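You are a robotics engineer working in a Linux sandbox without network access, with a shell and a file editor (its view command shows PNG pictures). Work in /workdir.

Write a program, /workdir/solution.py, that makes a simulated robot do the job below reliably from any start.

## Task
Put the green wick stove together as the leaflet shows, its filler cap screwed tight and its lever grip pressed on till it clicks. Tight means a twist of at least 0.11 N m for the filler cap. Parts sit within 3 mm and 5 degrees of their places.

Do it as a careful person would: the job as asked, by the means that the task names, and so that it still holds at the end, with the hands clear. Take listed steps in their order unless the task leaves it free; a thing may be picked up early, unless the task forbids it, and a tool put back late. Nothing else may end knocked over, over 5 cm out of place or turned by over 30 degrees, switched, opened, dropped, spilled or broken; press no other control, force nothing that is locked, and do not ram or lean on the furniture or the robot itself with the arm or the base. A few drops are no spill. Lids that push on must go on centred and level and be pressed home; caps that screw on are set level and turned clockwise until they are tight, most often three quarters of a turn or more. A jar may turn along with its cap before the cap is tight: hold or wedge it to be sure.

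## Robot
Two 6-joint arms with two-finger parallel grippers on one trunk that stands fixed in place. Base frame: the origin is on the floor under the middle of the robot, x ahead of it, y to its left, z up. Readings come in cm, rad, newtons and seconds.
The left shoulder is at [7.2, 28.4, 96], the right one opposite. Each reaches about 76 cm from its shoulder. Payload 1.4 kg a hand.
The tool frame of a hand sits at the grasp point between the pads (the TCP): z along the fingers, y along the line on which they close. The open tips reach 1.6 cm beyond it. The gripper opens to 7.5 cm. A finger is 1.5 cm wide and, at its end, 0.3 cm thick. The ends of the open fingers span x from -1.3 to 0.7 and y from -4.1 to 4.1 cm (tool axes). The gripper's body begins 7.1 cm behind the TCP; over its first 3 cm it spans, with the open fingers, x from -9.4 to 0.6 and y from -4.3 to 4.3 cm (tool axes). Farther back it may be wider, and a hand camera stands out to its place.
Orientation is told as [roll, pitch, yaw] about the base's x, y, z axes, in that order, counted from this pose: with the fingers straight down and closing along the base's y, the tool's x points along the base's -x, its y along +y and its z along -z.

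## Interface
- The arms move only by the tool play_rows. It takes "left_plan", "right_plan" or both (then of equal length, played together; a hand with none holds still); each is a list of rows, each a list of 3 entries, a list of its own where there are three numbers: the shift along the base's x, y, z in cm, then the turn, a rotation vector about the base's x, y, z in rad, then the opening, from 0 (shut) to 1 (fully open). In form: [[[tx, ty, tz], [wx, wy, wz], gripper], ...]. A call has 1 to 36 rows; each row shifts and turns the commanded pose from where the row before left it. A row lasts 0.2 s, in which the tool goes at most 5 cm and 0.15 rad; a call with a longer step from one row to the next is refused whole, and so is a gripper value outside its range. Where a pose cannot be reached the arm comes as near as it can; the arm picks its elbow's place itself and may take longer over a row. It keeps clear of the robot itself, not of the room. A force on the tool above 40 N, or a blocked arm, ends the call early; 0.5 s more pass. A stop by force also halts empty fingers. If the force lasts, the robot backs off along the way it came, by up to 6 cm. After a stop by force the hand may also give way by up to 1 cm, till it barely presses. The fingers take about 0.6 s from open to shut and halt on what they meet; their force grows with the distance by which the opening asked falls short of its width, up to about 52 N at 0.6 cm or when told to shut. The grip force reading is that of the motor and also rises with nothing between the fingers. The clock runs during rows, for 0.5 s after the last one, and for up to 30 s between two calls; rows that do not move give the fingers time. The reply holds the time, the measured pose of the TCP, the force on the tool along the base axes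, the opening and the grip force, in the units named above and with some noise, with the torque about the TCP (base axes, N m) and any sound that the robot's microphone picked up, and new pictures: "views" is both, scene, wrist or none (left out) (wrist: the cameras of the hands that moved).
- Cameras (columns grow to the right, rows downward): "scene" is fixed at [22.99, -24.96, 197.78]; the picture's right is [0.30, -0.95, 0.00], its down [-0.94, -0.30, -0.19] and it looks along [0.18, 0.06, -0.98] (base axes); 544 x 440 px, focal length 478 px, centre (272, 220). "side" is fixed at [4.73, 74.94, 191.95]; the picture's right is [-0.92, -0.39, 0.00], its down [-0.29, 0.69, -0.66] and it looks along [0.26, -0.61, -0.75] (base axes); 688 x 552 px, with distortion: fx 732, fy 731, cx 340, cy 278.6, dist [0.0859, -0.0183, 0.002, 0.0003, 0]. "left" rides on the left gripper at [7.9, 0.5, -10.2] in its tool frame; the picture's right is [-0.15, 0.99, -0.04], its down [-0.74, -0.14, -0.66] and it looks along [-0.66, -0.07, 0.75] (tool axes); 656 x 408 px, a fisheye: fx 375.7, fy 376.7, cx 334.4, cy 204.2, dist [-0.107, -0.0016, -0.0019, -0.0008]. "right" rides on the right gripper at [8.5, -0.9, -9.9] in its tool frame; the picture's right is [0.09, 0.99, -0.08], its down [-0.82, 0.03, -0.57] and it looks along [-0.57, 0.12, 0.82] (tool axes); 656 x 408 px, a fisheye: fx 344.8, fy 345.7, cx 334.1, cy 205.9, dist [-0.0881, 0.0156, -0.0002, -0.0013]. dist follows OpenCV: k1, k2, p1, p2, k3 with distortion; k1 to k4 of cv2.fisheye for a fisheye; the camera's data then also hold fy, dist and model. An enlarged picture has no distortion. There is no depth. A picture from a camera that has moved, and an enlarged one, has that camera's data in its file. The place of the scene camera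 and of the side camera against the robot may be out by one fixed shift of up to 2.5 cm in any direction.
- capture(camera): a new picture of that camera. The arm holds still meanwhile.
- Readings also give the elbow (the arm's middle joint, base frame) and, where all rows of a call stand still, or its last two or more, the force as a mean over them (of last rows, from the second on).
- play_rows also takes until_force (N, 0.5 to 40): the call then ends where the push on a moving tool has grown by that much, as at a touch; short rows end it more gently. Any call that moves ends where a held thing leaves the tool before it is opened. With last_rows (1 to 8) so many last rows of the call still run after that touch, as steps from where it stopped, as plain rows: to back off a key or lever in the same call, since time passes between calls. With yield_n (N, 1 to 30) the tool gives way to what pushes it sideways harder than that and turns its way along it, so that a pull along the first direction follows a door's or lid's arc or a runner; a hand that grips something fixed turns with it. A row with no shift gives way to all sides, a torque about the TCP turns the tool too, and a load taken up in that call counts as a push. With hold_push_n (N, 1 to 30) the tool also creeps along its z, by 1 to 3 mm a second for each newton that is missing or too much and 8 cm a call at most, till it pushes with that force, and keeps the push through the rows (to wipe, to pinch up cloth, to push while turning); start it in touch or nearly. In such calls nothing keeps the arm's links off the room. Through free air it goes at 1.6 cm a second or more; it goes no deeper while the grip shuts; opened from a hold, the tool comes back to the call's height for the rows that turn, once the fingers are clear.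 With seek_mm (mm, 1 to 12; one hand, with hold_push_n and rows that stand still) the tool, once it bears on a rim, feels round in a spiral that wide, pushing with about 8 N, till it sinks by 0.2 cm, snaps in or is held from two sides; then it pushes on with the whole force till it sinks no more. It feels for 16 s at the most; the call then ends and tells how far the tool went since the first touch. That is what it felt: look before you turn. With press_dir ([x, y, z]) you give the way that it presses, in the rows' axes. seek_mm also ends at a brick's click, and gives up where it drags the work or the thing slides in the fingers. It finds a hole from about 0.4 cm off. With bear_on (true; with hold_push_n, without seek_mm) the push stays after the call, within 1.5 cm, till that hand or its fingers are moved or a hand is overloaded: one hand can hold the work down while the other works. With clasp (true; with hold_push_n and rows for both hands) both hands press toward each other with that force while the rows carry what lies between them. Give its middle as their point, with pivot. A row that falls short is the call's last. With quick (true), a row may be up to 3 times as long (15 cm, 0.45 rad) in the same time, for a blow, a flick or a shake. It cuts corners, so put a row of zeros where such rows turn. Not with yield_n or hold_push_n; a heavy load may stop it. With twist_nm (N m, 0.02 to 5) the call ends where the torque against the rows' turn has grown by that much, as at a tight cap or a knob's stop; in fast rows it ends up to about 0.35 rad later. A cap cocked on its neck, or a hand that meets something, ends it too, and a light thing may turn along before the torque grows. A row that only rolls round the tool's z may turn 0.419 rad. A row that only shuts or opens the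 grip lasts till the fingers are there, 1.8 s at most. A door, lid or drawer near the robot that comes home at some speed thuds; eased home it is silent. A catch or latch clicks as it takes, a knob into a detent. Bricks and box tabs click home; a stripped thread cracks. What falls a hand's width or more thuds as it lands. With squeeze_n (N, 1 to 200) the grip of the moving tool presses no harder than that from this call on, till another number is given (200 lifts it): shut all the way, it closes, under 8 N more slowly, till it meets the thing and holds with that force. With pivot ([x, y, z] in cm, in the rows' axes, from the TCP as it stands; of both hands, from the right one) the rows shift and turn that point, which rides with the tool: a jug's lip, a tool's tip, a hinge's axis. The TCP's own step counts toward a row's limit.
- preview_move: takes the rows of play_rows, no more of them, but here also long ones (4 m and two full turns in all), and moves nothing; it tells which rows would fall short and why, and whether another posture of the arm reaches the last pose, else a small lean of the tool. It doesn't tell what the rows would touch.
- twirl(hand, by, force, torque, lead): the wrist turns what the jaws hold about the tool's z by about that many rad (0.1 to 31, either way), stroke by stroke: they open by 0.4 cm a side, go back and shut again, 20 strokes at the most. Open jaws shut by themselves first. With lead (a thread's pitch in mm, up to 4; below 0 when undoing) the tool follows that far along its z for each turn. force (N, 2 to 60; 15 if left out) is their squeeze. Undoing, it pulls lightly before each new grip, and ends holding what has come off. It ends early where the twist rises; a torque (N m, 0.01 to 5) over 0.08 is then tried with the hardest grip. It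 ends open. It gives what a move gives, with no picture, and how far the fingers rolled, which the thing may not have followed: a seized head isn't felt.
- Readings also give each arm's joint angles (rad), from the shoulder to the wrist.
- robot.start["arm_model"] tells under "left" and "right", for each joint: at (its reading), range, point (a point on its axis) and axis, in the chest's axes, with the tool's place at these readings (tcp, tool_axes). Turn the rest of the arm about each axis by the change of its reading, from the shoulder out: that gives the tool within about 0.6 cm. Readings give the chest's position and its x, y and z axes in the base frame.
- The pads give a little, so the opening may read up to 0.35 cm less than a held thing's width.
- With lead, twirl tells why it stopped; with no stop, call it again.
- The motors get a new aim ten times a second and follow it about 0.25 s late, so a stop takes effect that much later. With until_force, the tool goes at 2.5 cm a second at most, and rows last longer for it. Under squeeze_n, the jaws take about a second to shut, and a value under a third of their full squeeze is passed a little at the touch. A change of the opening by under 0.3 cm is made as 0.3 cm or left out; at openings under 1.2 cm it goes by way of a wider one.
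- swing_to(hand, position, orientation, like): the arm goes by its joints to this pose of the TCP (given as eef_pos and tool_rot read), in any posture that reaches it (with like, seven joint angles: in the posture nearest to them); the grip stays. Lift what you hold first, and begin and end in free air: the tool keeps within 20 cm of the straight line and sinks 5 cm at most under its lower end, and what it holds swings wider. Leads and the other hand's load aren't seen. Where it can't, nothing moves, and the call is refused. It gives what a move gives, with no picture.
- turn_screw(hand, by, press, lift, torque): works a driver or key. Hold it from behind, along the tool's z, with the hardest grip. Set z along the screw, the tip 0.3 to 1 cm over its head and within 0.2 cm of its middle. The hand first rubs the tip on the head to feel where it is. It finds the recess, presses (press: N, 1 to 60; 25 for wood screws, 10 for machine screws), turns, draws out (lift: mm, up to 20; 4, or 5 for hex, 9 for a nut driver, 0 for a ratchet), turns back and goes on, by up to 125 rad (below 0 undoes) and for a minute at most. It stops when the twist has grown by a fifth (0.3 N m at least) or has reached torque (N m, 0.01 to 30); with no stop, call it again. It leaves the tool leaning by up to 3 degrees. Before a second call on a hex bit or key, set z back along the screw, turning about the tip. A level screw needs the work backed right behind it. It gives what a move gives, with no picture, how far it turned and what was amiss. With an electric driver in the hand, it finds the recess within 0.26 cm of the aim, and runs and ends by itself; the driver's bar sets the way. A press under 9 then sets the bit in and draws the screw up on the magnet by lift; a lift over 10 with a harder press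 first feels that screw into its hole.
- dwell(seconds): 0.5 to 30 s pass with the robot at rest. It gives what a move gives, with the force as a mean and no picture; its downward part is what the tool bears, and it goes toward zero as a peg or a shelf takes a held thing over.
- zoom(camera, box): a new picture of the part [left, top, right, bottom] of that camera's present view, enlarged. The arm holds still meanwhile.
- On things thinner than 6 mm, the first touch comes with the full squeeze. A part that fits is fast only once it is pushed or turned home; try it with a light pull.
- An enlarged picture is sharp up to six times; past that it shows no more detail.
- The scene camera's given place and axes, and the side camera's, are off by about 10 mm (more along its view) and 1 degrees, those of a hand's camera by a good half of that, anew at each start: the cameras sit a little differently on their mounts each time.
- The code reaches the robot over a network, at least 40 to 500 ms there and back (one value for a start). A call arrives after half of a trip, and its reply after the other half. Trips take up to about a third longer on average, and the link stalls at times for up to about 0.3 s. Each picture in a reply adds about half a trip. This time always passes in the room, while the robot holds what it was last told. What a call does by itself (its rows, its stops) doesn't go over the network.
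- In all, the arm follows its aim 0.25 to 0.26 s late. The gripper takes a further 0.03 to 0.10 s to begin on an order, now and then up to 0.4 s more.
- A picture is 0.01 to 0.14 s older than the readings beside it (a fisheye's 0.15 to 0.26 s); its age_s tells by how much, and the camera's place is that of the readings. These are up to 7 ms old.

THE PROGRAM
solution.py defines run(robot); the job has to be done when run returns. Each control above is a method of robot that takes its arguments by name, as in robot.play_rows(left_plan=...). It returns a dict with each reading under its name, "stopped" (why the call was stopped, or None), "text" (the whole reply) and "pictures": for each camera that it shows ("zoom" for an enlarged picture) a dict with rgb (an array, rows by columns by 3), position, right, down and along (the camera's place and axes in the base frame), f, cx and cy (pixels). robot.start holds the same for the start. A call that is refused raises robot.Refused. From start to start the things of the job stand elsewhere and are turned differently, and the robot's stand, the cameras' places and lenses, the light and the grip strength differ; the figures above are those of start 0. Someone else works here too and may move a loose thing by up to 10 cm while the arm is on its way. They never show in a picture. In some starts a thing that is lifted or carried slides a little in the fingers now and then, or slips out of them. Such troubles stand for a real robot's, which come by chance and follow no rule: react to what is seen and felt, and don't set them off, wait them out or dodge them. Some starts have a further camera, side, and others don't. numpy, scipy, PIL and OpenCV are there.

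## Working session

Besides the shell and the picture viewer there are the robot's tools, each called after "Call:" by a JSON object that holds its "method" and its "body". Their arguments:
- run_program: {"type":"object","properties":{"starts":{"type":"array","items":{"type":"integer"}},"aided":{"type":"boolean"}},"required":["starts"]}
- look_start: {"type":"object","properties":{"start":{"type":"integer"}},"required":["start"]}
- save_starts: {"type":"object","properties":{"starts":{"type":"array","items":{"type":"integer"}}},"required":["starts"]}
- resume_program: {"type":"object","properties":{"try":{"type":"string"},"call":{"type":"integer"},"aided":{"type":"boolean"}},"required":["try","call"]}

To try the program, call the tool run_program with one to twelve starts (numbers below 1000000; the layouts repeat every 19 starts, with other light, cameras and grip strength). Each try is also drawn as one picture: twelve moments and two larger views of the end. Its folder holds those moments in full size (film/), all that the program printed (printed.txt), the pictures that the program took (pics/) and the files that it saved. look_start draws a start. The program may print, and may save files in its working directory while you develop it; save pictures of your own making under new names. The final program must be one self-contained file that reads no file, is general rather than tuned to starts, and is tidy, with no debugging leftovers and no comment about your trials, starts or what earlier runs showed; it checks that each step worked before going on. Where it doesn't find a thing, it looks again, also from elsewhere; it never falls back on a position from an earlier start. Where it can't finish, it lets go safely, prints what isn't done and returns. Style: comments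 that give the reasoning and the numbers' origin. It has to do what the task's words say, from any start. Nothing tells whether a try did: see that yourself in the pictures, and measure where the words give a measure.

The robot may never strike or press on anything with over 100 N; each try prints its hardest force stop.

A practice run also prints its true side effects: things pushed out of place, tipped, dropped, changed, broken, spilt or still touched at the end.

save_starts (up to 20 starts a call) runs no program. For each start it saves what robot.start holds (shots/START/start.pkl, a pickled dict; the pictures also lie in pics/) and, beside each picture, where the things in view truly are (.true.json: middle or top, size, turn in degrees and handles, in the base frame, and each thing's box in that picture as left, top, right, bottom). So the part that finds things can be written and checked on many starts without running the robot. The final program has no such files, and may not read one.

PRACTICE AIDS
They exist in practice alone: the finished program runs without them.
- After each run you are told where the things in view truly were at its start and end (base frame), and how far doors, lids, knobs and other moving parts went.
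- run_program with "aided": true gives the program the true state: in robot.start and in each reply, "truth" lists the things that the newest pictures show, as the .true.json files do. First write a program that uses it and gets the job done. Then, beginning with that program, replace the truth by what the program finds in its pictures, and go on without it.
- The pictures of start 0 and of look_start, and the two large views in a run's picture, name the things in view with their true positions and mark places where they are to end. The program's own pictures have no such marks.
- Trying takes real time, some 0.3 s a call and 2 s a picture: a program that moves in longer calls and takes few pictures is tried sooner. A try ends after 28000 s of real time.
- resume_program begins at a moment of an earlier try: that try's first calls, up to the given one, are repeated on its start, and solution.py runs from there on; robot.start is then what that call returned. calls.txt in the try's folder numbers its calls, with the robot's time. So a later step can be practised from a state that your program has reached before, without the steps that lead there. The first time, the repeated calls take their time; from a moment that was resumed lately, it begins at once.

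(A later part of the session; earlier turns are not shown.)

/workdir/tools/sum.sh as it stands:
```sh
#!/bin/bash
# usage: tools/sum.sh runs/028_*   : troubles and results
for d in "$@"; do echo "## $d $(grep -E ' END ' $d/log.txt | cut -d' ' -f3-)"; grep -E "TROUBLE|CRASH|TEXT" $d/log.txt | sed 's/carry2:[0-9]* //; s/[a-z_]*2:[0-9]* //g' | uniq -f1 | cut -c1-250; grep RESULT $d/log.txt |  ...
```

Call:
{"method": "run_program", "body": {"starts": [60,61,64,65,66,68,69,70,71,72,73,74]}}

```text
start 60: the program ran to its end; ended at 3484 s after 1572 calls; force stops 0; side effects: none; picture: runs/033_start60/film.png
truly, at the start (base frame, cm): stove tank middle [45.9, -13.9, 79.2], turned -76.0 degrees; stove wick middle [24.4, 9.4, 80.2], turned 113.0 degrees; stove wick middle [24.9, 6.0, 80.2], turned 34.0 degrees; stove wick middle [29.2, 3.0, 80.2], turned 54.0 degrees; stove wick middle [25.8, -0.9, 80.2], turned 153.0 degrees; stove wick middle [28.3, 9.9, 80.2], turned 54.0 degrees; stove wick middle [35.1, -53.7, 80.2], turned -69.0 degrees; stove wick middle [34.2, -58.0, 80.2], turned 108.0 degrees; stove wick middle [28.7, 6.5, 80.2], turned 121.0 degrees; narrow burner sleeve middle [31.1, 28.9, 78.1], turned 67.0 degrees; wide burner sleeve middle [44.7, -36.3, 78.6], turned -91.0 degrees; heat shield middle [31.2, -39.4, 79.1], turned -167.0 degrees; flame spreader middle [24.1, -29.7, 75.7], turned 147.0 degrees; stove post middle [29.7, -0.4, 81.8], turned -94.0 degrees; stove post middle [25.4, 2.5, 81.8], turned -96.0 degrees; stove post middle [36.0, -49.5, 81.8], turned 152.0 degrees
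truly, at the end (base frame, cm): stove tank middle [45.9, -13.9, 79.2], turned -76.0 degrees; stove wick middle [49.8, -15.9, 80.7], turned 32.0 degrees; stove wick middle [49.2, -13.1, 80.7], turned 78.0 degrees; stove wick middle [44.1, -12.5, 80.7], turned -16.0 degrees; stove wick middle [48.4, -18.3, 80.7], turned 129.0 degrees; stove wick middle [46.9, -11.7, 80.7], turned 16.0 degrees; stove wick middle [42.6, -14.8, 80.7], turned -40.0 degrees; stove wick middle [43.3, -17.5, 80.7], turned 158.0 degrees; stove wick middle [45.7, -18.9, 80.7], turned 76.0 degrees; narrow burner sleeve middle [46.2, -15.3, 87.3], turned -41.0 degrees; wide burner sleeve middle [46.3, -15.3, 87.8], turned -19.0 degrees; heat shield middle [46.3, -15.3, 88.3], turned -170.0 degrees; flame spreader middle [46.3, -15.4, 91.8], turned 87.0 degrees; stove post middle [43.7, -24.2, 86.6], turned -89.0 degrees; stove post middle [55.2, -13.2, 86.6], turned -161.0 degrees; stove post middle [39.9, -8.7, 86.6], turned 174.0 degrees
stand: the jaws missed the stand
The stove is put together.

start 61: the program ran to its end; ended at 4190 s after 1761 calls; force stops 0; side effects: none; picture: runs/033_start61/film.png
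truly, at the start (base frame, cm): stove tank middle [59.6, -6.7, 78.5], turned -82.0 degrees; stove wick middle [49.3, -49.0, 79.4], turned 29.0 degrees; stove wick middle [34.4, 9.3, 79.4], turned 52.0 degrees; stove wick middle [35.0, 6.0, 79.4], turned -92.0 degrees; stove wick middle [35.7, 2.7, 79.4], turned -26.0 degrees; stove wick middle [46.8, -45.6, 79.4], turned -59.0 degrees; stove wick middle [38.1, 10.0, 79.4], turned -174.0 degrees; stove wick middle [38.7, 6.7, 79.4], turned 125.0 degrees; stove wick middle [39.4, 3.4, 79.4], turned 170.0 degrees; narrow burner sleeve middle [41.8, 22.9, 77.4], turned 106.0 degrees; wide burner sleeve middle [49.5, -30.3, 77.9], turned -97.0 degrees; heat shield middle [70.7, -34.4, 78.4], turned -109.0 degrees; flame spreader middle [41.0, 30.8, 75.1], turned -50.0 degrees; stove post middle [37.5, 13.4, 81.1], turned 134.0 degrees; stove post middle [33.8, 12.7, 81.1], turned 132.0 degrees; stove post middle [51.8, -52.4, 81.1], turned 11.0 degrees
truly, at the end (base frame, cm): stove tank middle [59.5, -6.7, 78.5], turned -82.0 degrees; stove wick middle [56.2, -7.3, 80.0], turned 97.0 degrees; stove wick middle [63.1, -9.1, 80.0], turned 81.0 degrees; stove wick middle [62.8, -6.3, 80.0], turned -121.0 degrees; stove wick middle [61.5, -11.3, 80.0], turned -47.0 degrees; stove wick middle [56.7, -10.0, 80.0], turned -67.0 degrees; stove wick middle [60.6, -4.7, 80.0], turned -150.0 degrees; stove wick middle [58.8, -11.7, 80.0], turned 72.0 degrees; stove wick middle [57.9, -5.1, 80.0], turned -159.0 degrees; narrow burner sleeve middle [59.7, -8.2, 86.4], turned 126.0 degrees; wide burner sleeve middle [59.7, -8.3, 86.8], turned -65.0 degrees; heat shield middle [59.7, -8.2, 87.3], turned -88.0 degrees; flame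 spreader middle [59.7, -8.2, 90.7], turned 56.0 degrees; stove post middle [54.2, -1.2, 85.7], turned 65.0 degrees; stove post middle [56.4, -16.5, 85.7], turned 69.0 degrees; stove post middle [68.5, -6.9, 85.7], turned 26.0 degrees
grip: stopped in row 4 (right hand): the arm was blocked; the commanded pose is now the measured one
The stove is put together.

start 64: the program ran to its end; ended at 3317 s after 1523 calls; force stops 0; side effects: none; picture: runs/033_start64/film.png
truly, at the start (base frame, cm): stove tank middle [51.4, -19.7, 78.1], turned -104.0 degrees; stove wick middle [27.5, -52.9, 79.1], turned -48.0 degrees; stove wick middle [34.9, 6.8, 79.1], turned -134.0 degrees; stove wick middle [26.2, -59.8, 79.1], turned 99.0 degrees; stove wick middle [25.6, -63.2, 79.1], turned 150.0 degrees; stove wick middle [31.3, -53.6, 79.1], turned 92.0 degrees; stove wick middle [33.9, 2.6, 79.1], turned 92.0 degrees; stove wick middle [30.1, -60.4, 79.1], turned -145.0 degrees; stove wick middle [29.4, -63.9, 79.1], turned -53.0 degrees; narrow burner sleeve middle [45.6, 22.0, 77.0], turned -63.0 degrees; wide burner sleeve middle [49.3, -45.5, 77.5], turned -78.0 degrees; heat shield middle [30.3, -43.2, 78.0], turned -75.0 degrees; flame spreader middle [31.9, -30.9, 74.6], turned -98.0 degrees; stove post middle [36.0, 11.0, 80.8], turned 15.0 degrees; stove post middle [26.9, -56.3, 80.8], turned -88.0 degrees; stove post middle [30.7, -57.0, 80.8], turned 93.0 degrees
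truly, at the end (base frame, cm): stove tank middle [51.3, -19.8, 78.1], turned -103.0 degrees; stove wick middle [53.1, -18.3, 79.6], turned 52.0 degrees; stove wick middle [47.3, -21.9, 79.6], turned 175.0 degrees; stove wick middle [54.0, -23.5, 79.6], turned -161.0 degrees; stove wick middle [54.6, -20.6, 79.6], turned 98.0 degrees; stove wick middle [48.8, -24.2, 79.6], turned -161.0 degrees; stove wick middle [48.0, -19.1, 79.6], turned 79.0 degrees; stove wick middle [50.5, -17.6, 79.6], turned -54.0 degrees; stove wick middle [51.5, -24.9, 79.6], turned -6.0 degrees; narrow burner sleeve middle [51.1, -21.3, 86.2], turned 171.0 degrees; wide burner sleeve middle [51.1, -21.3, 86.7], turned -106.0 degrees; heat shield middle [51.0, -21.2, 87.2], turned 70.0 degrees; flame spreader middle [51.0, -21.4, 90.7], turned -178.0 degrees; stove post middle [48.4, -12.4, 85.5], turned -14.0 degrees; stove post middle [60.0, -23.4, 85.5], turned -67.0 degrees; stove post middle [44.7, -28.0, 85.5], turned -70.0 degrees
post: stopped in row 10 (right hand): the held thing left the tool; the commanded pose is now the measured one
The stove is put together.

start 65: the program ran to its end; ended at 11109 s after 3193 calls; force stops 0; side effects: stove wick block tipped; picture: runs/033_start65/film.png
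truly, at the start (base frame, cm): stove tank middle [44.6, -25.6, 78.6], turned -93.0 degrees; stove wick middle [32.2, 2.0, 79.6], turned -37.0 degrees; stove wick middle [26.2, -55.4, 79.6], turned 71.0 degrees; stove wick middle [31.7, -4.6, 79.6], turned -143.0 degrees; stove wick middle [32.0, -1.3, 79.6], turned -176.0 degrees; stove wick middle [26.7, -59.5, 79.6], turned 76.0 degrees; stove wick middle [35.7, -1.6, 79.6], turned -1.0 degrees; stove wick middle [35.4, -4.9, 79.6], turned 71.0 degrees; stove wick middle [35.1, -8.3, 79.6], turned -132.0 degrees; narrow burner sleeve middle [35.5, 13.6, 77.6], turned 67.0 degrees; wide burner sleeve middle [52.1, -47.9, 78.1], turned -94.0 degrees; heat shield middle [37.7, -45.9, 78.5], turned -85.0 degrees; flame spreader middle [30.4, -18.4, 75.2], turned -89.0 degrees; stove post middle [31.4, -8.0, 81.2], turned -58.0 degrees; stove post middle [35.9, 1.7, 81.2], turned -176.0 degrees; stove post middle [27.3, -63.7, 81.2], turned -178.0 degrees
truly, at the end (base frame, cm): stove tank middle [44.5, -25.6, 78.6], turned -93.0 degrees; stove wick middle [43.3, -23.8, 80.1], turned -61.0 degrees; stove wick middle [47.8, -25.9, 80.1], turned 107.0 degrees; stove wick middle [45.9, -23.9, 80.1], turned 142.0 degrees; stove wick middle [45.7, -30.3, 80.1], turned 129.0 degrees; stove wick middle [47.7, -28.6, 80.1], turned 117.0 degrees; stove wick middle [38.8, -46.7, 84.6], turned 14.0 degrees; stove wick middle [35.5, -47.0, 84.6], turned 4.0 degrees; stove wick middle [32.5, -49.9, 84.1], turned -169.0 degrees; narrow burner sleeve middle [35.5, 13.6, 77.6], turned 67.0 degrees; wide burner sleeve middle [52.1, -47.9, 78.1], turned -94.0 degrees; heat shield middle [35.6, -48.7, 78.5], turned -56.0 degrees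; flame spreader middle [30.4, -18.4, 75.2], turned -89.0 degrees; stove post middle [32.4, -48.9, 88.5], turned -175.0 degrees; stove post middle [42.4, -48.0, 84.8], turned -175.0 degrees; stove post middle [27.4, -63.8, 81.2], turned -179.0 degrees
wick: the post doesn't come out of its rack
wick: it can't be seen how the wick sits in the hand
wick: the wick doesn't go in
wick: the short rack isn't where it was
wick: something is in the right hand's way
wick: the short rack isn't where it was
wick: the wick doesn't go in
wick: the wick is nowhere to be seen
wick: the wick is nowhere to be seen
wick: the wick is nowhere to be seen
wick: the wick is nowhere to be seen
wick: the wick is nowhere to be seen
wick: the wick is nowhere to be seen
wick: the wick is nowhere to be seen
wick: the wick is nowhere to be seen
Stopped: the wick can't be put in. Not done: wick, narrow sleeve, spreader, wide sleeve, shield, post, ring, stand.

start 66: the program ran to its end; ended at 315 s after 124 calls; force stops 0; side effects: none; picture: runs/033_start66/film.png
truly, at the start (base frame, cm): stove tank middle [59.7, -7.6, 78.0], turned -97.0 degrees; stove wick middle [47.2, -50.5, 79.0], turned -51.0 degrees; stove wick middle [49.1, -46.7, 79.0], turned -79.0 degrees; stove wick middle [36.6, 19.5, 79.0], turned 43.0 degrees; stove wick middle [37.1, 9.4, 79.0], turned 26.0 degrees; stove wick middle [40.4, 19.7, 79.0], turned -15.0 degrees; stove wick middle [40.5, 16.3, 79.0], turned -139.0 degrees; stove wick middle [40.7, 13.0, 79.0], turned -166.0 degrees; stove wick middle [40.9, 9.6, 79.0], turned -7.0 degrees; narrow burner sleeve middle [55.6, 38.3, 77.0], turned -146.0 degrees; wide burner sleeve middle [44.5, -32.3, 77.5], turned 159.0 degrees; heat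 shield middle [70.5, -27.6, 77.9], turned -2.0 degrees; flame spreader middle [55.3, -33.9, 74.6], turned -85.0 degrees; stove post middle [50.9, -42.9, 80.6], turned 97.0 degrees; stove post middle [37.0, 12.8, 80.6], turned 128.0 degrees; stove post middle [36.8, 16.2, 80.6], turned 173.0 degrees
truly, at the end (base frame, cm): stove tank middle [59.7, -7.6, 78.0], turned -97.0 degrees; stove wick middle [47.2, -50.5, 79.0], turned -51.0 degrees; stove wick middle [49.1, -46.7, 79.0], turned -79.0 degrees; stove wick middle [36.6, 19.5, 79.0], turned 43.0 degrees; stove wick middle [37.1, 9.4, 79.0], turned 26.0 degrees; stove wick middle [40.4, 19.7, 79.0], turned -15.0 degrees; stove wick middle [40.5, 16.3, 79.0], turned -139.0 degrees; stove wick middle [40.7, 13.0, 79.0], turned -166.0 degrees; stove wick middle [40.9, 9.6, 79.0], turned -7.0 degrees; narrow burner sleeve middle [55.6, 38.3, 77.0], turned -146.0 degrees; wide burner sleeve middle [44.5, -32.3, 77.5], turned 159.0 degrees; heat shield middle [70.5, -27.6, 77.9], turned -2.0 degrees; flame spreader middle [55.3, -33.9, 74.6], turned -85.0 degrees; stove post middle [50.9, -42.9, 80.6], turned 97.0 degrees; stove post middle [37.0, 12.8, 80.6], turned 128.0 degrees; stove post middle [36.8, 16.2, 80.6], turned 173.0 degrees
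grip: no hand can get the grip to a place
grip: no hand can get the grip to a place
grip: no hand can get the grip to a place
grip: no hand can get the grip to a place
grip: no hand can get the grip to a place
grip: no hand can get the grip to a place
grip: no hand can get the grip to a place
grip: no hand can get the grip to a place
Stopped: the grip can't be put in. Not done: grip, cap, wick, narrow sleeve, spreader, wide sleeve, shield, post, ring, stand.

start 68: the program ran to its end; ended at 3798 s after 1578 calls; force stops 0; side effects: none; picture: runs/033_start68/film.png
truly, at the start (base frame, cm): stove tank middle [51.7, -9.8, 78.3], turned -83.0 degrees; stove wick middle [32.7, 8.5, 79.3], turned -64.0 degrees; stove wick middle [33.5, -42.7, 79.3], turned -156.0 degrees; stove wick middle [33.8, -46.9, 79.3], turned -70.0 degrees; stove wick middle [35.5, -1.2, 79.3], turned -49.0 degrees; stove wick middle [33.7, 5.3, 79.3], turned -55.0 degrees; stove wick middle [34.1, -51.1, 79.3], turned 116.0 degrees; stove wick middle [39.1, -0.2, 79.3], turned -128.0 degrees; stove wick middle [37.3, 6.3, 79.3], turned 44.0 degrees; narrow burner sleeve middle [45.7, 35.1, 77.3], turned 153.0 degrees; wide burner sleeve middle [45.2, -28.5, 77.8], turned -91.0 degrees; heat shield middle [70.7, -33.7, 78.2], turned 33.0 degrees; flame spreader middle [44.2, -39.8, 74.9], turned -54.0 degrees; stove post middle [36.3, 9.5, 80.9], turned -129.0 degrees; stove post middle [34.6, 2.0, 80.9], turned -37.0 degrees; stove post middle [38.2, 3.0, 80.9], turned 26.0 degrees
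truly, at the end (base frame, cm): stove tank middle [51.6, -9.8, 78.3], turned -82.0 degrees; stove wick middle [55.2, -12.2, 79.8], turned -36.0 degrees; stove wick middle [54.9, -9.5, 79.8], turned -81.0 degrees; stove wick middle [53.5, -14.4, 79.8], turned 77.0 degrees; stove wick middle [50.1, -8.2, 79.8], turned -79.0 degrees; stove wick middle [50.9, -14.7, 79.8], turned -55.0 degrees; stove wick middle [52.8, -7.8, 79.8], turned -108.0 degrees; stove wick middle [32.2, -10.6, 79.3], turned 59.0 degrees; stove wick middle [48.7, -13.0, 79.8], turned 103.0 degrees; narrow burner sleeve middle [45.7, 35.1, 77.3], turned 153.0 degrees; wide burner sleeve middle [45.2, -28.5, 77.8], turned -91.0 degrees; heat shield middle [70.7, -33.7, 78.2], turned 33.0 degrees; flame spreader middle [44.2, -39.8, 74.9], turned -54.0 degrees; stove post middle [34.6, -20.5, 83.2], turned 48.0 degrees; stove post middle [36.6, -13.1, 80.9], turned 138.0 degrees; stove post middle [33.0, -14.0, 80.9], turned -155.0 degrees
wick: the spreader isn't where it was
wick: something is in the left hand's way
wick: the wick is nowhere to be seen
wick: the jaws missed the wick
wick: the wick is nowhere to be seen
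wick: the wick is nowhere to be seen
wick: the wick is nowhere to be seen
wick: the wick is nowhere to be seen
wick: the wick is nowhere to be seen
wick: the wick is nowhere to be seen
Stopped: the wick can't be put in. Not done: wick, narrow sleeve, spreader, wide sleeve, shield, post, ring, stand.

start 69: the program ran to its end; ended at 4530 s after 1676 calls; force stops 0; side effects: none; picture: runs/033_start69/film.png
truly, at the start (base frame, cm): stove tank middle [47.4, -14.5, 79.1], turned -107.0 degrees; stove wick middle [23.5, -56.0, 80.1], turned 180.0 degrees; stove wick middle [27.2, -56.0, 80.1], turned -73.0 degrees; stove wick middle [27.2, -52.7, 80.1], turned 117.0 degrees; stove wick middle [27.2, -49.3, 80.1], turned 35.0 degrees; stove wick middle [24.2, 3.5, 80.1], turned 169.0 degrees; stove wick middle [23.5, -52.7, 80.1], turned -169.0 degrees; stove wick middle [24.3, -0.7, 80.1], turned -122.0 degrees; stove wick middle [24.3, -4.8, 80.1], turned 12.0 degrees; narrow burner sleeve middle [44.8, 31.8, 78.1], turned -50.0 degrees; wide burner sleeve middle [51.8, -41.6, 78.6], turned -129.0 degrees; heat shield middle [30.9, -39.1, 79.0], turned 172.0 degrees; flame spreader middle [33.5, -53.1, 75.8], turned -31.0 degrees; stove post middle [23.5, -49.4, 81.7], turned -165.0 degrees; stove post middle [23.5, -59.4, 81.7], turned 57.0 degrees; stove post middle [27.3, -59.3, 81.7], turned 171.0 degrees
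truly, at the end (base frame, cm): stove tank middle [47.3, -14.5, 79.1], turned -106.0 degrees; stove wick middle [49.6, -18.1, 80.6], turned 172.0 degrees; stove wick middle [43.3, -16.3, 80.6], turned -83.0 degrees; stove wick middle [44.1, -13.7, 80.6], turned -162.0 degrees; stove wick middle [44.6, -18.7, 80.6], turned 70.0 degrees; stove wick middle [49.0, -13.2, 80.6], turned 56.0 degrees; stove wick middle [50.4, -15.6, 80.6], turned 153.0 degrees; stove wick middle [47.2, -19.5, 80.6], turned -86.0 degrees; stove wick middle [46.5, -12.5, 80.6], turned 17.0 degrees; narrow burner sleeve middle [46.8, -16.1, 86.9], turned -144.0 degrees; wide burner sleeve middle [46.9, -15.8, 87.4], turned -117.0 degrees; heat shield middle [46.9, -15.9, 87.8], turned 124.0 degrees; flame spreader middle [46.8, -16.0, 91.2], turned 43.0 degrees; stove post middle [55.3, -18.4, 86.2], turned 176.0 degrees; stove post middle [44.8, -7.4, 86.2], turned 112.0 degrees; stove post middle [40.5, -22.0, 86.2], turned -158.0 degrees
cap: the right arm fell short
cap: it can't be seen how the cap sits in the hand
post: the long rack isn't where it was
post: it can't be seen whether the post has come out of its rack
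ring: the long rack isn't where it was
The stove is put together.

start 70: the program ran to its end; ended at 1791 s after 1322 calls; force stops 0; side effects: none; picture: runs/033_start70/film.png
truly, at the start (base frame, cm): stove tank middle [40.8, -4.5, 79.2], turned -90.0 degrees; stove wick middle [27.0, 27.4, 80.2], turned -14.0 degrees; stove wick middle [26.3, 23.9, 80.2], turned -21.0 degrees; stove wick middle [25.5, 20.5, 80.2], turned -80.0 degrees; stove wick middle [24.7, 17.1, 80.2], turned -176.0 degrees; stove wick middle [30.9, 26.5, 80.2], turned -165.0 degrees; stove wick middle [30.1, 23.1, 80.2], turned -58.0 degrees; stove wick middle [29.3, 19.6, 80.2], turned 58.0 degrees; stove wick middle [28.5, 16.2, 80.2], turned -20.0 degrees; narrow burner sleeve middle [38.7, 46.9, 78.1], turned 117.0 degrees; wide burner sleeve middle [28.8, -27.0, 78.6], turned 98.0 degrees; heat shield middle [49.0, -25.5, 79.1], turned 24.0 degrees; flame spreader middle [30.2, 34.0, 75.6], turned -76.0 degrees; stove post middle [28.2, -39.6, 81.9], turned 87.0 degrees; stove post middle [30.3, -43.4, 81.9], turned -95.0 degrees; stove post middle [32.5, -47.3, 81.9], turned 116.0 degrees
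truly, at the end (base frame, cm): stove tank middle [40.8, -4.5, 79.2], turned -90.0 degrees; stove wick middle [42.2, -2.6, 80.8], turned -22.0 degrees; stove wick middle [42.3, -9.5, 80.8], turned -45.0 degrees; stove wick middle [44.3, -4.7, 80.8], turned -119.0 degrees; stove wick middle [44.3, -7.5, 80.8], turned 146.0 degrees; stove wick middle [37.4, -4.7, 80.8], turned -156.0 degrees; stove wick middle [37.4, -7.5, 80.8], turned -97.0 degrees; stove wick middle [39.4, -2.6, 80.8], turned 65.0 degrees; stove wick middle [39.4, -9.6, 80.8], turned -65.0 degrees; narrow burner sleeve middle [40.8, -6.1, 87.4], turned -2.0 degrees; wide burner sleeve middle [40.9, -6.1, 87.9], turned 175.0 degrees; heat shield middle [40.9, -6.2, 88.4], turned 59.0 degrees; flame spreader middle [40.8, -6.1, 92.0], turned 128.0 degrees; stove post middle [50.1, -6.1, 86.7], turned 91.0 degrees; stove post middle [36.2, -14.2, 86.7], turned -12.0 degrees; stove post middle [36.2, 2.0, 86.7], turned -122.0 degrees
cap: it can't be seen how the cap sits in the hand
The stove is put together.

start 71: the program ran to its end; ended at 4119 s after 1625 calls; force stops 0; side effects: none; picture: runs/033_start71/film.png
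truly, at the start (base frame, cm): stove tank middle [48.6, -25.3, 79.0], turned -112.0 degrees; stove wick middle [33.5, 5.3, 80.0], turned -78.0 degrees; stove wick middle [32.9, 1.8, 80.0], turned 2.0 degrees; stove wick middle [32.4, -1.6, 80.0], turned -115.0 degrees; stove wick middle [28.7, -61.3, 80.0], turned -9.0 degrees; stove wick middle [37.4, 4.7, 80.0], turned 33.0 degrees; stove wick middle [30.7, -69.9, 80.0], turned -140.0 degrees; stove wick middle [29.7, -65.6, 80.0], turned 179.0 degrees; stove wick middle [35.7, -5.7, 80.0], turned 48.0 degrees; narrow burner sleeve middle [49.2, 19.9, 77.9], turned -147.0 degrees; wide burner sleeve middle [33.0, -49.9, 78.4], turned 171.0 degrees; heat shield middle [50.0, -50.7, 78.9], turned 3.0 degrees; flame spreader middle [62.1, -42.0, 75.4], turned -177.0 degrees; stove post middle [31.8, -5.1, 81.7], turned 49.0 degrees; stove post middle [36.2, -2.3, 81.7], turned -155.0 degrees; stove post middle [36.8, 1.2, 81.7], turned -63.0 degrees
truly, at the end (base frame, cm): stove tank middle [48.6, -25.3, 79.0], turned -112.0 degrees; stove wick middle [45.4, -29.4, 80.6], turned -130.0 degrees; stove wick middle [47.9, -23.0, 80.6], turned 11.0 degrees; stove wick middle [48.1, -30.4, 80.6], turned 170.0 degrees; stove wick middle [51.8, -26.7, 80.6], turned 46.0 degrees; stove wick middle [44.3, -26.8, 80.6], turned -18.0 degrees; stove wick middle [50.6, -24.0, 80.6], turned -41.0 degrees; stove wick middle [50.7, -29.3, 80.6], turned -90.0 degrees; stove wick middle [45.3, -24.1, 80.6], turned -27.0 degrees; narrow burner sleeve middle [48.0, -26.7, 87.2], turned 121.0 degrees; wide burner sleeve middle [47.9, -26.6, 87.7], turned -140.0 degrees; heat shield middle [48.1, -26.7, 88.2], turned 77.0 degrees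; flame spreader middle [48.0, -26.7, 91.8], turned 167.0 degrees; stove post middle [56.7, -30.1, 86.5], turned -33.0 degrees; stove post middle [46.7, -17.5, 86.5], turned 155.0 degrees; stove post middle [40.8, -32.5, 86.5], turned -106.0 degrees
The stove is put together.

start 72: the program ran to its end; ended at 1714 s after 1348 calls; force stops 0; side effects: none; picture: runs/033_start72/film.png
truly, at the start (base frame, cm): stove tank middle [42.7, -21.0, 79.5], turned -87.0 degrees; stove wick middle [27.9, 1.8, 80.5], turned -127.0 degrees; stove wick middle [26.9, -1.6, 80.5], turned -59.0 degrees; stove wick middle [25.9, -5.0, 80.5], turned -141.0 degrees; stove wick middle [24.9, -8.5, 80.5], turned 178.0 degrees; stove wick middle [31.7, 0.7, 80.5], turned 92.0 degrees; stove wick middle [30.7, -2.7, 80.5], turned -58.0 degrees; stove wick middle [29.7, -6.2, 80.5], turned -92.0 degrees; stove wick middle [28.7, -9.6, 80.5], turned 53.0 degrees; narrow burner sleeve middle [31.0, 11.3, 78.4], turned -89.0 degrees; wide burner sleeve middle [48.9, -50.6, 78.9], turned -157.0 degrees; heat shield middle [22.1, -47.5, 79.4], turned -65.0 degrees; flame spreader middle [31.7, 23.2, 75.9], turned 107.0 degrees; stove post middle [26.0, -61.0, 82.2], turned -91.0 degrees; stove post middle [24.9, -65.3, 82.2], turned 147.0 degrees; stove post middle [23.9, -69.7, 82.2], turned 125.0 degrees
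truly, at the end (base frame, cm): stove tank middle [42.7, -21.0, 79.5], turned -87.0 degrees; stove wick middle [44.1, -18.9, 81.1], turned -177.0 degrees; stove wick middle [44.4, -26.0, 81.1], turned -146.0 degrees; stove wick middle [46.2, -21.0, 81.1], turned 141.0 degrees; stove wick middle [46.3, -23.9, 81.1], turned 157.0 degrees; stove wick middle [39.2, -21.3, 81.1], turned 58.0 degrees; stove wick middle [39.4, -24.1, 81.1], turned -124.0 degrees; stove wick middle [41.2, -19.2, 81.1], turned -156.0 degrees; stove wick middle [41.5, -26.1, 81.1], turned -20.0 degrees; narrow burner sleeve middle [42.8, -22.5, 87.8], turned -158.0 degrees; wide burner sleeve middle [42.8, -22.5, 88.3], turned -18.0 degrees; heat shield middle [42.8, -22.6, 88.8], turned -31.0 degrees; flame spreader middle [42.9, -22.5, 92.5], turned 19.0 degrees; stove post middle [37.7, -14.6, 87.1], turned -51.0 degrees; stove post middle [38.4, -31.0, 87.1], turned 164.0 degrees; stove post middle [52.2, -22.1, 87.1], turned -135.0 degrees
shield: the shield isn't where it was
The stove is put together.

start 73: the program ran to its end; ended at 1329 s after 1255 calls; force stops 0; side effects: none; picture: runs/033_start73/film.png
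truly, at the start (base frame, cm): stove tank middle [46.6, 13.3, 79.3], turned -90.0 degrees; stove wick middle [28.0, -27.2, 80.3], turned -167.0 degrees; stove wick middle [29.7, -24.1, 80.3], turned -109.0 degrees; stove wick middle [31.3, -20.9, 80.3], turned -64.0 degrees; stove wick middle [33.0, -17.7, 80.3], turned 161.0 degrees; stove wick middle [24.5, -25.4, 80.3], turned -23.0 degrees; stove wick middle [26.1, -22.2, 80.3], turned 23.0 degrees; stove wick middle [27.8, -19.0, 80.3], turned 97.0 degrees; stove wick middle [29.5, -15.8, 80.3], turned 91.0 degrees; narrow burner sleeve middle [39.0, 61.5, 78.2], turned -169.0 degrees; wide burner sleeve middle [27.1, -0.2, 78.7], turned -164.0 degrees; heat shield middle [54.1, -8.6, 79.2], turned -10.0 degrees; flame spreader middle [26.8, 50.0, 75.7], turned -90.0 degrees; stove post middle [29.5, 28.9, 82.1], turned -153.0 degrees; stove post middle [29.8, 33.4, 82.1], turned -113.0 degrees; stove post middle [30.1, 37.9, 82.1], turned -4.0 degrees
truly, at the end (base frame, cm): stove tank middle [46.6, 13.4, 79.3], turned -90.0 degrees; stove wick middle [48.0, 15.2, 80.9], turned -77.0 degrees; stove wick middle [45.2, 15.3, 80.9], turned -18.0 degrees; stove wick middle [43.0, 13.2, 80.9], turned 12.0 degrees; stove wick middle [43.0, 10.2, 80.9], turned -65.0 degrees; stove wick middle [50.0, 13.2, 80.9], turned 75.0 degrees; stove wick middle [50.0, 10.3, 80.9], turned 165.0 degrees; stove wick middle [47.9, 8.2, 80.9], turned -143.0 degrees; stove wick middle [45.1, 8.2, 80.9], turned 120.0 degrees; narrow burner sleeve middle [46.6, 11.7, 87.7], turned 164.0 degrees; wide burner sleeve middle [46.6, 11.7, 88.2], turned -67.0 degrees; heat shield middle [46.7, 11.7, 88.7], turned -3.0 degrees;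 flame spreader middle [46.6, 11.8, 92.3], turned 166.0 degrees; stove post middle [56.0, 11.7, 86.9], turned 154.0 degrees; stove post middle [41.8, 20.0, 86.9], turned -106.0 degrees; stove post middle [41.8, 3.6, 86.9], turned -42.0 degrees
The stove is put together.

start 74: the program ran to its end; ended at 6900 s after 2420 calls; force stops 0; side effects: stove wick block tipped; stove post block tipped; picture: runs/033_start74/film.png
truly, at the start (base frame, cm): stove tank middle [48.3, -12.8, 78.5], turned -12.0 degrees; stove wick middle [34.4, 13.9, 79.4], turned -179.0 degrees; stove wick middle [30.8, 10.4, 79.4], turned 168.0 degrees; stove wick middle [31.0, 7.1, 79.4], turned -44.0 degrees; stove wick middle [39.7, -44.2, 79.4], turned 68.0 degrees; stove wick middle [41.8, -52.3, 79.4], turned -75.0 degrees; stove wick middle [30.7, 13.8, 79.4], turned -10.0 degrees; stove wick middle [34.7, 7.2, 79.4], turned 87.0 degrees; stove wick middle [34.8, 3.9, 79.4], turned -128.0 degrees; narrow burner sleeve middle [34.2, 37.2, 77.4], turned 29.0 degrees; wide burner sleeve middle [57.2, -33.4, 77.9], turned -85.0 degrees; heat shield middle [39.4, -33.5, 78.4], turned -94.0 degrees; flame spreader middle [35.1, 30.0, 75.1], turned 158.0 degrees; stove post middle [31.1, 3.7, 81.0], turned 11.0 degrees; stove post middle [40.8, -48.2, 81.0], turned -63.0 degrees; stove post middle [34.6, 10.6, 81.0], turned 149.0 degrees
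truly, at the end (base frame, cm): stove tank middle [48.4, -12.9, 78.5], turned -12.0 degrees; stove wick middle [57.4, -30.7, 79.1], turned 83.0 degrees; stove wick middle [52.7, -15.2, 80.0], turned -139.0 degrees; stove wick middle [51.8, -10.3, 80.0], turned -126.0 degrees; stove wick middle [48.3, -42.1, 76.0], turned 112.0 degrees; stove wick middle [50.3, -50.3, 76.0], turned -79.0 degrees; stove wick middle [53.2, -12.6, 80.0], turned -10.0 degrees; stove wick middle [50.7, -32.4, 78.9], turned 1.0 degrees; stove wick middle [47.3, -33.1, 78.9], turned 156.0 degrees; narrow burner sleeve middle [34.2, 37.2, 77.4], turned 29.0 degrees; wide burner sleeve middle [58.3, -38.1, 77.9], turned -81.0 degrees; heat shield middle [39.7, -32.8, 78.4], turned -99.0 degrees; flame spreader middle [35.1, 30.0, 75.1], turned 158.0 degrees; stove post middle [47.2, -32.3, 83.9], turned -63.0 degrees; stove post middle [50.6, -45.7, 76.3], turned -76.0 degrees; stove post middle [54.1, -32.6, 80.2], turned 60.0 degrees
wick: something is in the right hand's way
wick: the tank isn't where it was
wick: something is in the right hand's way
wick: the wick can't be set down as it is held
wick: the wide sleeve isn't where it was
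wick: the wick is nowhere to be seen
wick: the wick is nowhere to be seen
wick: the wick is nowhere to be seen
wick: the wick is nowhere to be seen
wick: the wick is nowhere to be seen
wick: the wick is nowhere to be seen
wick: the wick is nowhere to be seen
wick: the wick is nowhere to be seen
Stopped: the wick can't be put in. Not done: wick, narrow sleeve, spreader, wide sleeve, shield, post, ring, stand.
```

```bash
cd /workdir
for s in 65 68 74 69; do tools/sum.sh runs/033_start$s | cut -c1-200 | head -9; grep -hE " (rods|scale) " runs/033_start$s/log.txt; done; grep -h " END " runs/033_*/log.txt | cut -d' ' -f3- | tr '\n' ';'
```

```text
## runs/033_start65 sim 11108.6 real 16370 cpu 3796
163 TEXT play_rows None heard: snap
954 TROUBLE the post doesn't come out of its rack @ carry:22 pick:112 draw_out:64 gaps [7.5, 2.52]
1021 TROUBLE it can't be seen how the wick sits in the hand @ carry:23 run:229 approach:167 check:152 gaps [7.5, 0.71]
1072 TEXT play_rows None heard: thud
1210 TROUBLE the wick doesn't go in @ carry:23 run:230 fit:211 lower:205 gaps [7.5, 0.7]
1333 TROUBLE the short rack isn't where it was @ carry:23 run:230 fit:213 check:151 look:145 lose:95 gaps [7.5, 0.71]
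1554 TROUBLE something is in the right hand's way @ carry:23 run:230 fit:211 lower:201 align:179 settle:181 gaps [7.5, 0.71]
1771 TROUBLE the short rack isn't where it was @ carry:23 run:230 fit:213 check:151 look:145 lose:95 gaps [7.5, 0.71]
83 scale 0.9283 level 74.03
83 rods [-0.57, -0.56, -0.52, -0.45, -0.45, -0.43, -0.43, -0.4, 0.74, 0.75, 0.79]
## runs/033_start68 sim 3798.3 real 6552 cpu 1219
119 TEXT play_rows None heard: snap
489 TROUBLE the spreader isn't where it was @ carry:22 pick:99 come_down:89 lose:95 gaps [2.11, 2.11]
809 TROUBLE something is in the left hand's way @ carry:23 run:230 fit:211 lower:201 align:173 settle:181 gaps [0.73, 2.15]
944 TROUBLE the wick is nowhere to be seen @  gaps [2.11, 2.15]
999 TROUBLE the jaws missed the wick @ carry:22 pick:110 take_hold:41 gaps [2.11, 0.0]
1046 TEXT play_rows None left hand out of reach, approached as far as the arm can: row 6 (row 6: the arm would meet the robot's body; short by 1.2 cm and 0.07 rad)
1098 TROUBLE the wick is nowhere to be seen @  gaps [2.11, 0.99]
1455 TEXT play_rows None right hand out of reach, approached as far as the arm can: row 3 (row 3: the arm would meet the other arm; short by 1.2 cm and 0.105 rad)
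79 scale 0.9387 level 73.73
79 rods [-0.46, -0.45, -0.45, -0.44, -0.38, -0.36, -0.36, -0.36, 0.47, 0.47, 0.49]
## runs/033_start74 sim 6900.1 real 10995 cpu 3134
117 TEXT play_rows None heard: snap
522 TROUBLE something is in the right hand's way @ carry:23 run:230 fit:211 lower:201 align:173 settle:181 gaps [2.11, 0.71]
607 TROUBLE the tank isn't where it was @ carry:23 run:229 approach:167 check:151 look:145 lose:95 gaps [2.11, 0.71]
712 TROUBLE something is in the right hand's way @ carry:23 run:230 fit:211 lower:201 align:173 settle:181 gaps [2.11, 0.92]
855 TEXT play_rows None the right upper arm leant on something, up to 5 N
868 TROUBLE the wick can't be set down as it is held @ carry:23 run:229 approach:165 aim:160 gaps [2.11, 0.71]
1049 TEXT play_rows None right hand out of reach, approached as far as the arm can: row 10 (row 10: the arm would meet the robot's body; short by 1.0 cm and 0.017 rad)
1180 TROUBLE the wide sleeve isn't where it was @ carry:22 pick:99 come_down:89 lose:95 gaps [2.11, 2.11]
79 scale 0.9289 level 73.93
79 rods [-0.34, -0.31, -0.31, -0.3, -0.29, -0.27, -0.21, -0.21, 0.46, 0.48, 0.49]
## runs/033_start69 sim 4530.1 real 7028 cpu 456
121 TEXT play_rows None heard: snap
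148 TEXT play_rows None right hand out of reach, approached as far as the arm can: row 9 (row 9: the arm would meet the other arm; short by 2.3 cm and 0.052 rad)
148 TROUBLE the right arm fell short @ carry:23 run:246 approach:166 travel:87 follow:148 play_rows:136 gaps [7.5, 2.92]
170 TROUBLE it can't be seen how the cap sits in the hand @ carry:23 run:247 lower:201 align:174 check:152 gaps [7.5, 2.92]
1188 TROUBLE the long rack isn't where it was @ carry:22 pick:99 come_down:89 lose:95 gaps [7.14, 2.38]
1503 TROUBLE it can't be seen whether the post has come out of its rack @ carry:22 pick:112 draw_out:56 gaps [7.14, 0.99]
1548 TROUBLE the long rack isn't where it was @ carry:22 pick:99 come_down:89 lose:95 gaps [7.14, 6.09]
gr0.12 ca0.13 wi0.13 wi0.22 wi0.11 wi0.24 wi0.18 wi0.21 wi0.18 wi0.19 na0.33 sp0.20 wi0.25 sh0.21 po0.12 po0.13 po0.07 ri0.25 st0.29 
81 scale 0.9291 level 74.54
81 rods [-0.73, -0.57, -0.52, -0.5, -0.48, -0.47, -0.42, -0.41, 0.54, 0.86, 0.92]
sim 3484.0 real 5955 cpu 352;sim 4190.2 real 6625 cpu 391;sim 3317.0 real 5604 cpu 360;sim 11108.6 real 16370 cpu 3796;sim 314.5 real 967 cpu 158;sim 3798.3 real 6552 cpu 1219;sim 4530.1 real 7028 cpu 456;sim 1791.3 real 3686 cpu 293;sim 4118.9 real 6711 cpu 442;sim 1714.3 real 3466 cpu 316;sim 1329.1 real 3084 cpu 287;sim 6900.1 real 10995 cpu 3134;
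```

```bash
cd /workdir && cat > tools/ev.sh <<'EOF'
#!/bin/bash
# usage: tools/ev.sh run from to [pattern]
awk -v a=$2 -v b=$3 '$1>=a && $1<=b' runs/$1/log.txt | grep -E "${4:-=====|TROUBLE|RESULT|SPOT|EXAM|VOTE|hold|BLOCK|TEXT}" | sed 's/@.*gaps/gaps/; s/  */ /g; s/\[ /[/g; s/ cpu.*//' | cut -c1-150
EOF
chmod +x tools/ev.sh; tools/ev.sh 033_start65 560 720 | head -14; echo; tools/ev.sh 033_start68 760 810; echo; tools/ev.sh 033_start74 470 525
```

```text
568 VOTE wick True [-0.01 -0. 0.01] [-0.04 -0.12 0. ] [0.8, 0.55, 0.85, 0.96]
568 RESULT wick 0.22 [-0.06 0.03 0.01] [-0.13 0.03 -0. ]
569 ===== wick right q 1.03 pinch 0 tilt 15 [32.36 -2.12 74.61] [45.92 -31.26 75.17] SEAT
583 hold wick 0.71
594 VOTE wick True [-0.02 -0. 0.02] [-0.01 -0.13 0.03] [0.96, 0.23, 0.85, 1.0]
620 VOTE wick True [-0.01 0.01 0.02] [-0.03 -0.06 0. ] [0.76, 0.44, 0.87, 0.65]
620 RESULT wick 0.22 [0.06 -0. 0.02] [-0.06 0.02 -0. ]
621 ===== wick right q 1.07 pinch 0 tilt 7 [32.6 1.2 74.61] [43.53 -24.6 75.17] SEAT
636 hold wick 0.75
642 VOTE long rack True [0.55 0.59 5.5 ] [3.57 -0.1 6.2 ] [1.0, 0.98, 0.89, 0.89]
649 VOTE long rack True [-0.02 0.27 -0.6 ] [0.86 5.5 6.05] [0.68, 0.95, 0.86, 0.86]
656 VOTE long rack True [-0.28 0.09 -0.29] [0.7 1.74 0.55] [0.68, 0.96, 0.84, 0.85]
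663 VOTE long rack True [-0.29 0.05 -0.23] [0.53 1.88 0.47] [0.66, 0.96, 0.85, 0.86]
670 VOTE long rack True [-0.12 0.22 -0.19] [0.59 1.9 0.94] [0.7, 0.98, 0.85, 0.89]

762 VOTE long rack True [-0.13 0.45 -0.72] [1.84 0.58 2.48] [1.0, 0.83, 0.89]
768 VOTE long rack True [-0.03 0.32 -0.5 ] [1.32 0.1 0.34] [0.99, 0.79, 0.85]
768 VOTE wick True [0.05 0.08 -0.03] [3.16 -0.08 0.71] [1.0, 1.0, 0.17]
774 VOTE long rack True [-0.32 1.41 -0.27] [6.52 1.9 0.06] [0.36, 0.94, 0.68]
774 VOTE wick True [0.03 0.04 -0.03] [0.42 -0.17 -0.45] [0.59, 0.65, 0.23]
778 VOTE long rack True [-0.66 1.38 0.41] [3.62 1.07 0.61] [0.98, 0.92, 0.78]
778 VOTE wick True [0.02 0.03 0. ] [0.12 -0.13 0.05] [0.63, 0.65, 0.28]
782 VOTE long rack True [0.41 0.04 1.5 ] [0.64 -0.6 1.26] [0.98, 0.9, 0.81]
782 VOTE wick False [0. 0. 0.] [0. 0. 0.] [0.49, 0.73, 0.27]
786 VOTE wick True [-2.09 -0.22 -0.21] [-1. 8.34 0.35] [0.0, 0.9, 0.65]
796 VOTE tank True [0. -0. 0.] [-0. -0. -0.] [0.1, 0.88, 0.91]
796 VOTE wick True [0.01 0.1 -0.01] [0.52 -0.18 0.22] [0.05, 0.87, 0.65]
805 sink BLOCKED h 8.25 [-0.5 -1.6 -1.8]
809 TROUBLE something is in the left hand's way gaps [0.73, 2.15]

496 RESULT wick 0.16 [0.03 -0.02 0. ] [-0.1 0.13 0. ]
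499 VOTE shield True [0. 0.01 -0. ] [0.05 -0.01 -0.1 ] [0.91, 0.38]
499 ===== wick right q 1.04 pinch 0 tilt 60 [31.29 7.09 74.51] [52.18 -10.19 75.08] SEAT
505 VOTE long rack True [-0.07 -0.05 -0. ] [-0.02 0.02 0.61] [1.0, 0.99, 0.96]
511 hold wick 0.71
516 VOTE long rack True [0.79 -0.35 0.77] [-1.72 2.32 -6.84] [0.04, 0.29, 0.75]
516 VOTE wick True [-0.12 -0.04 0.05] [-0.27 0.51 -0.02] [0.09, 0.71, 0.65]
522 TROUBLE something is in the right hand's way gaps [2.11, 0.71]
```

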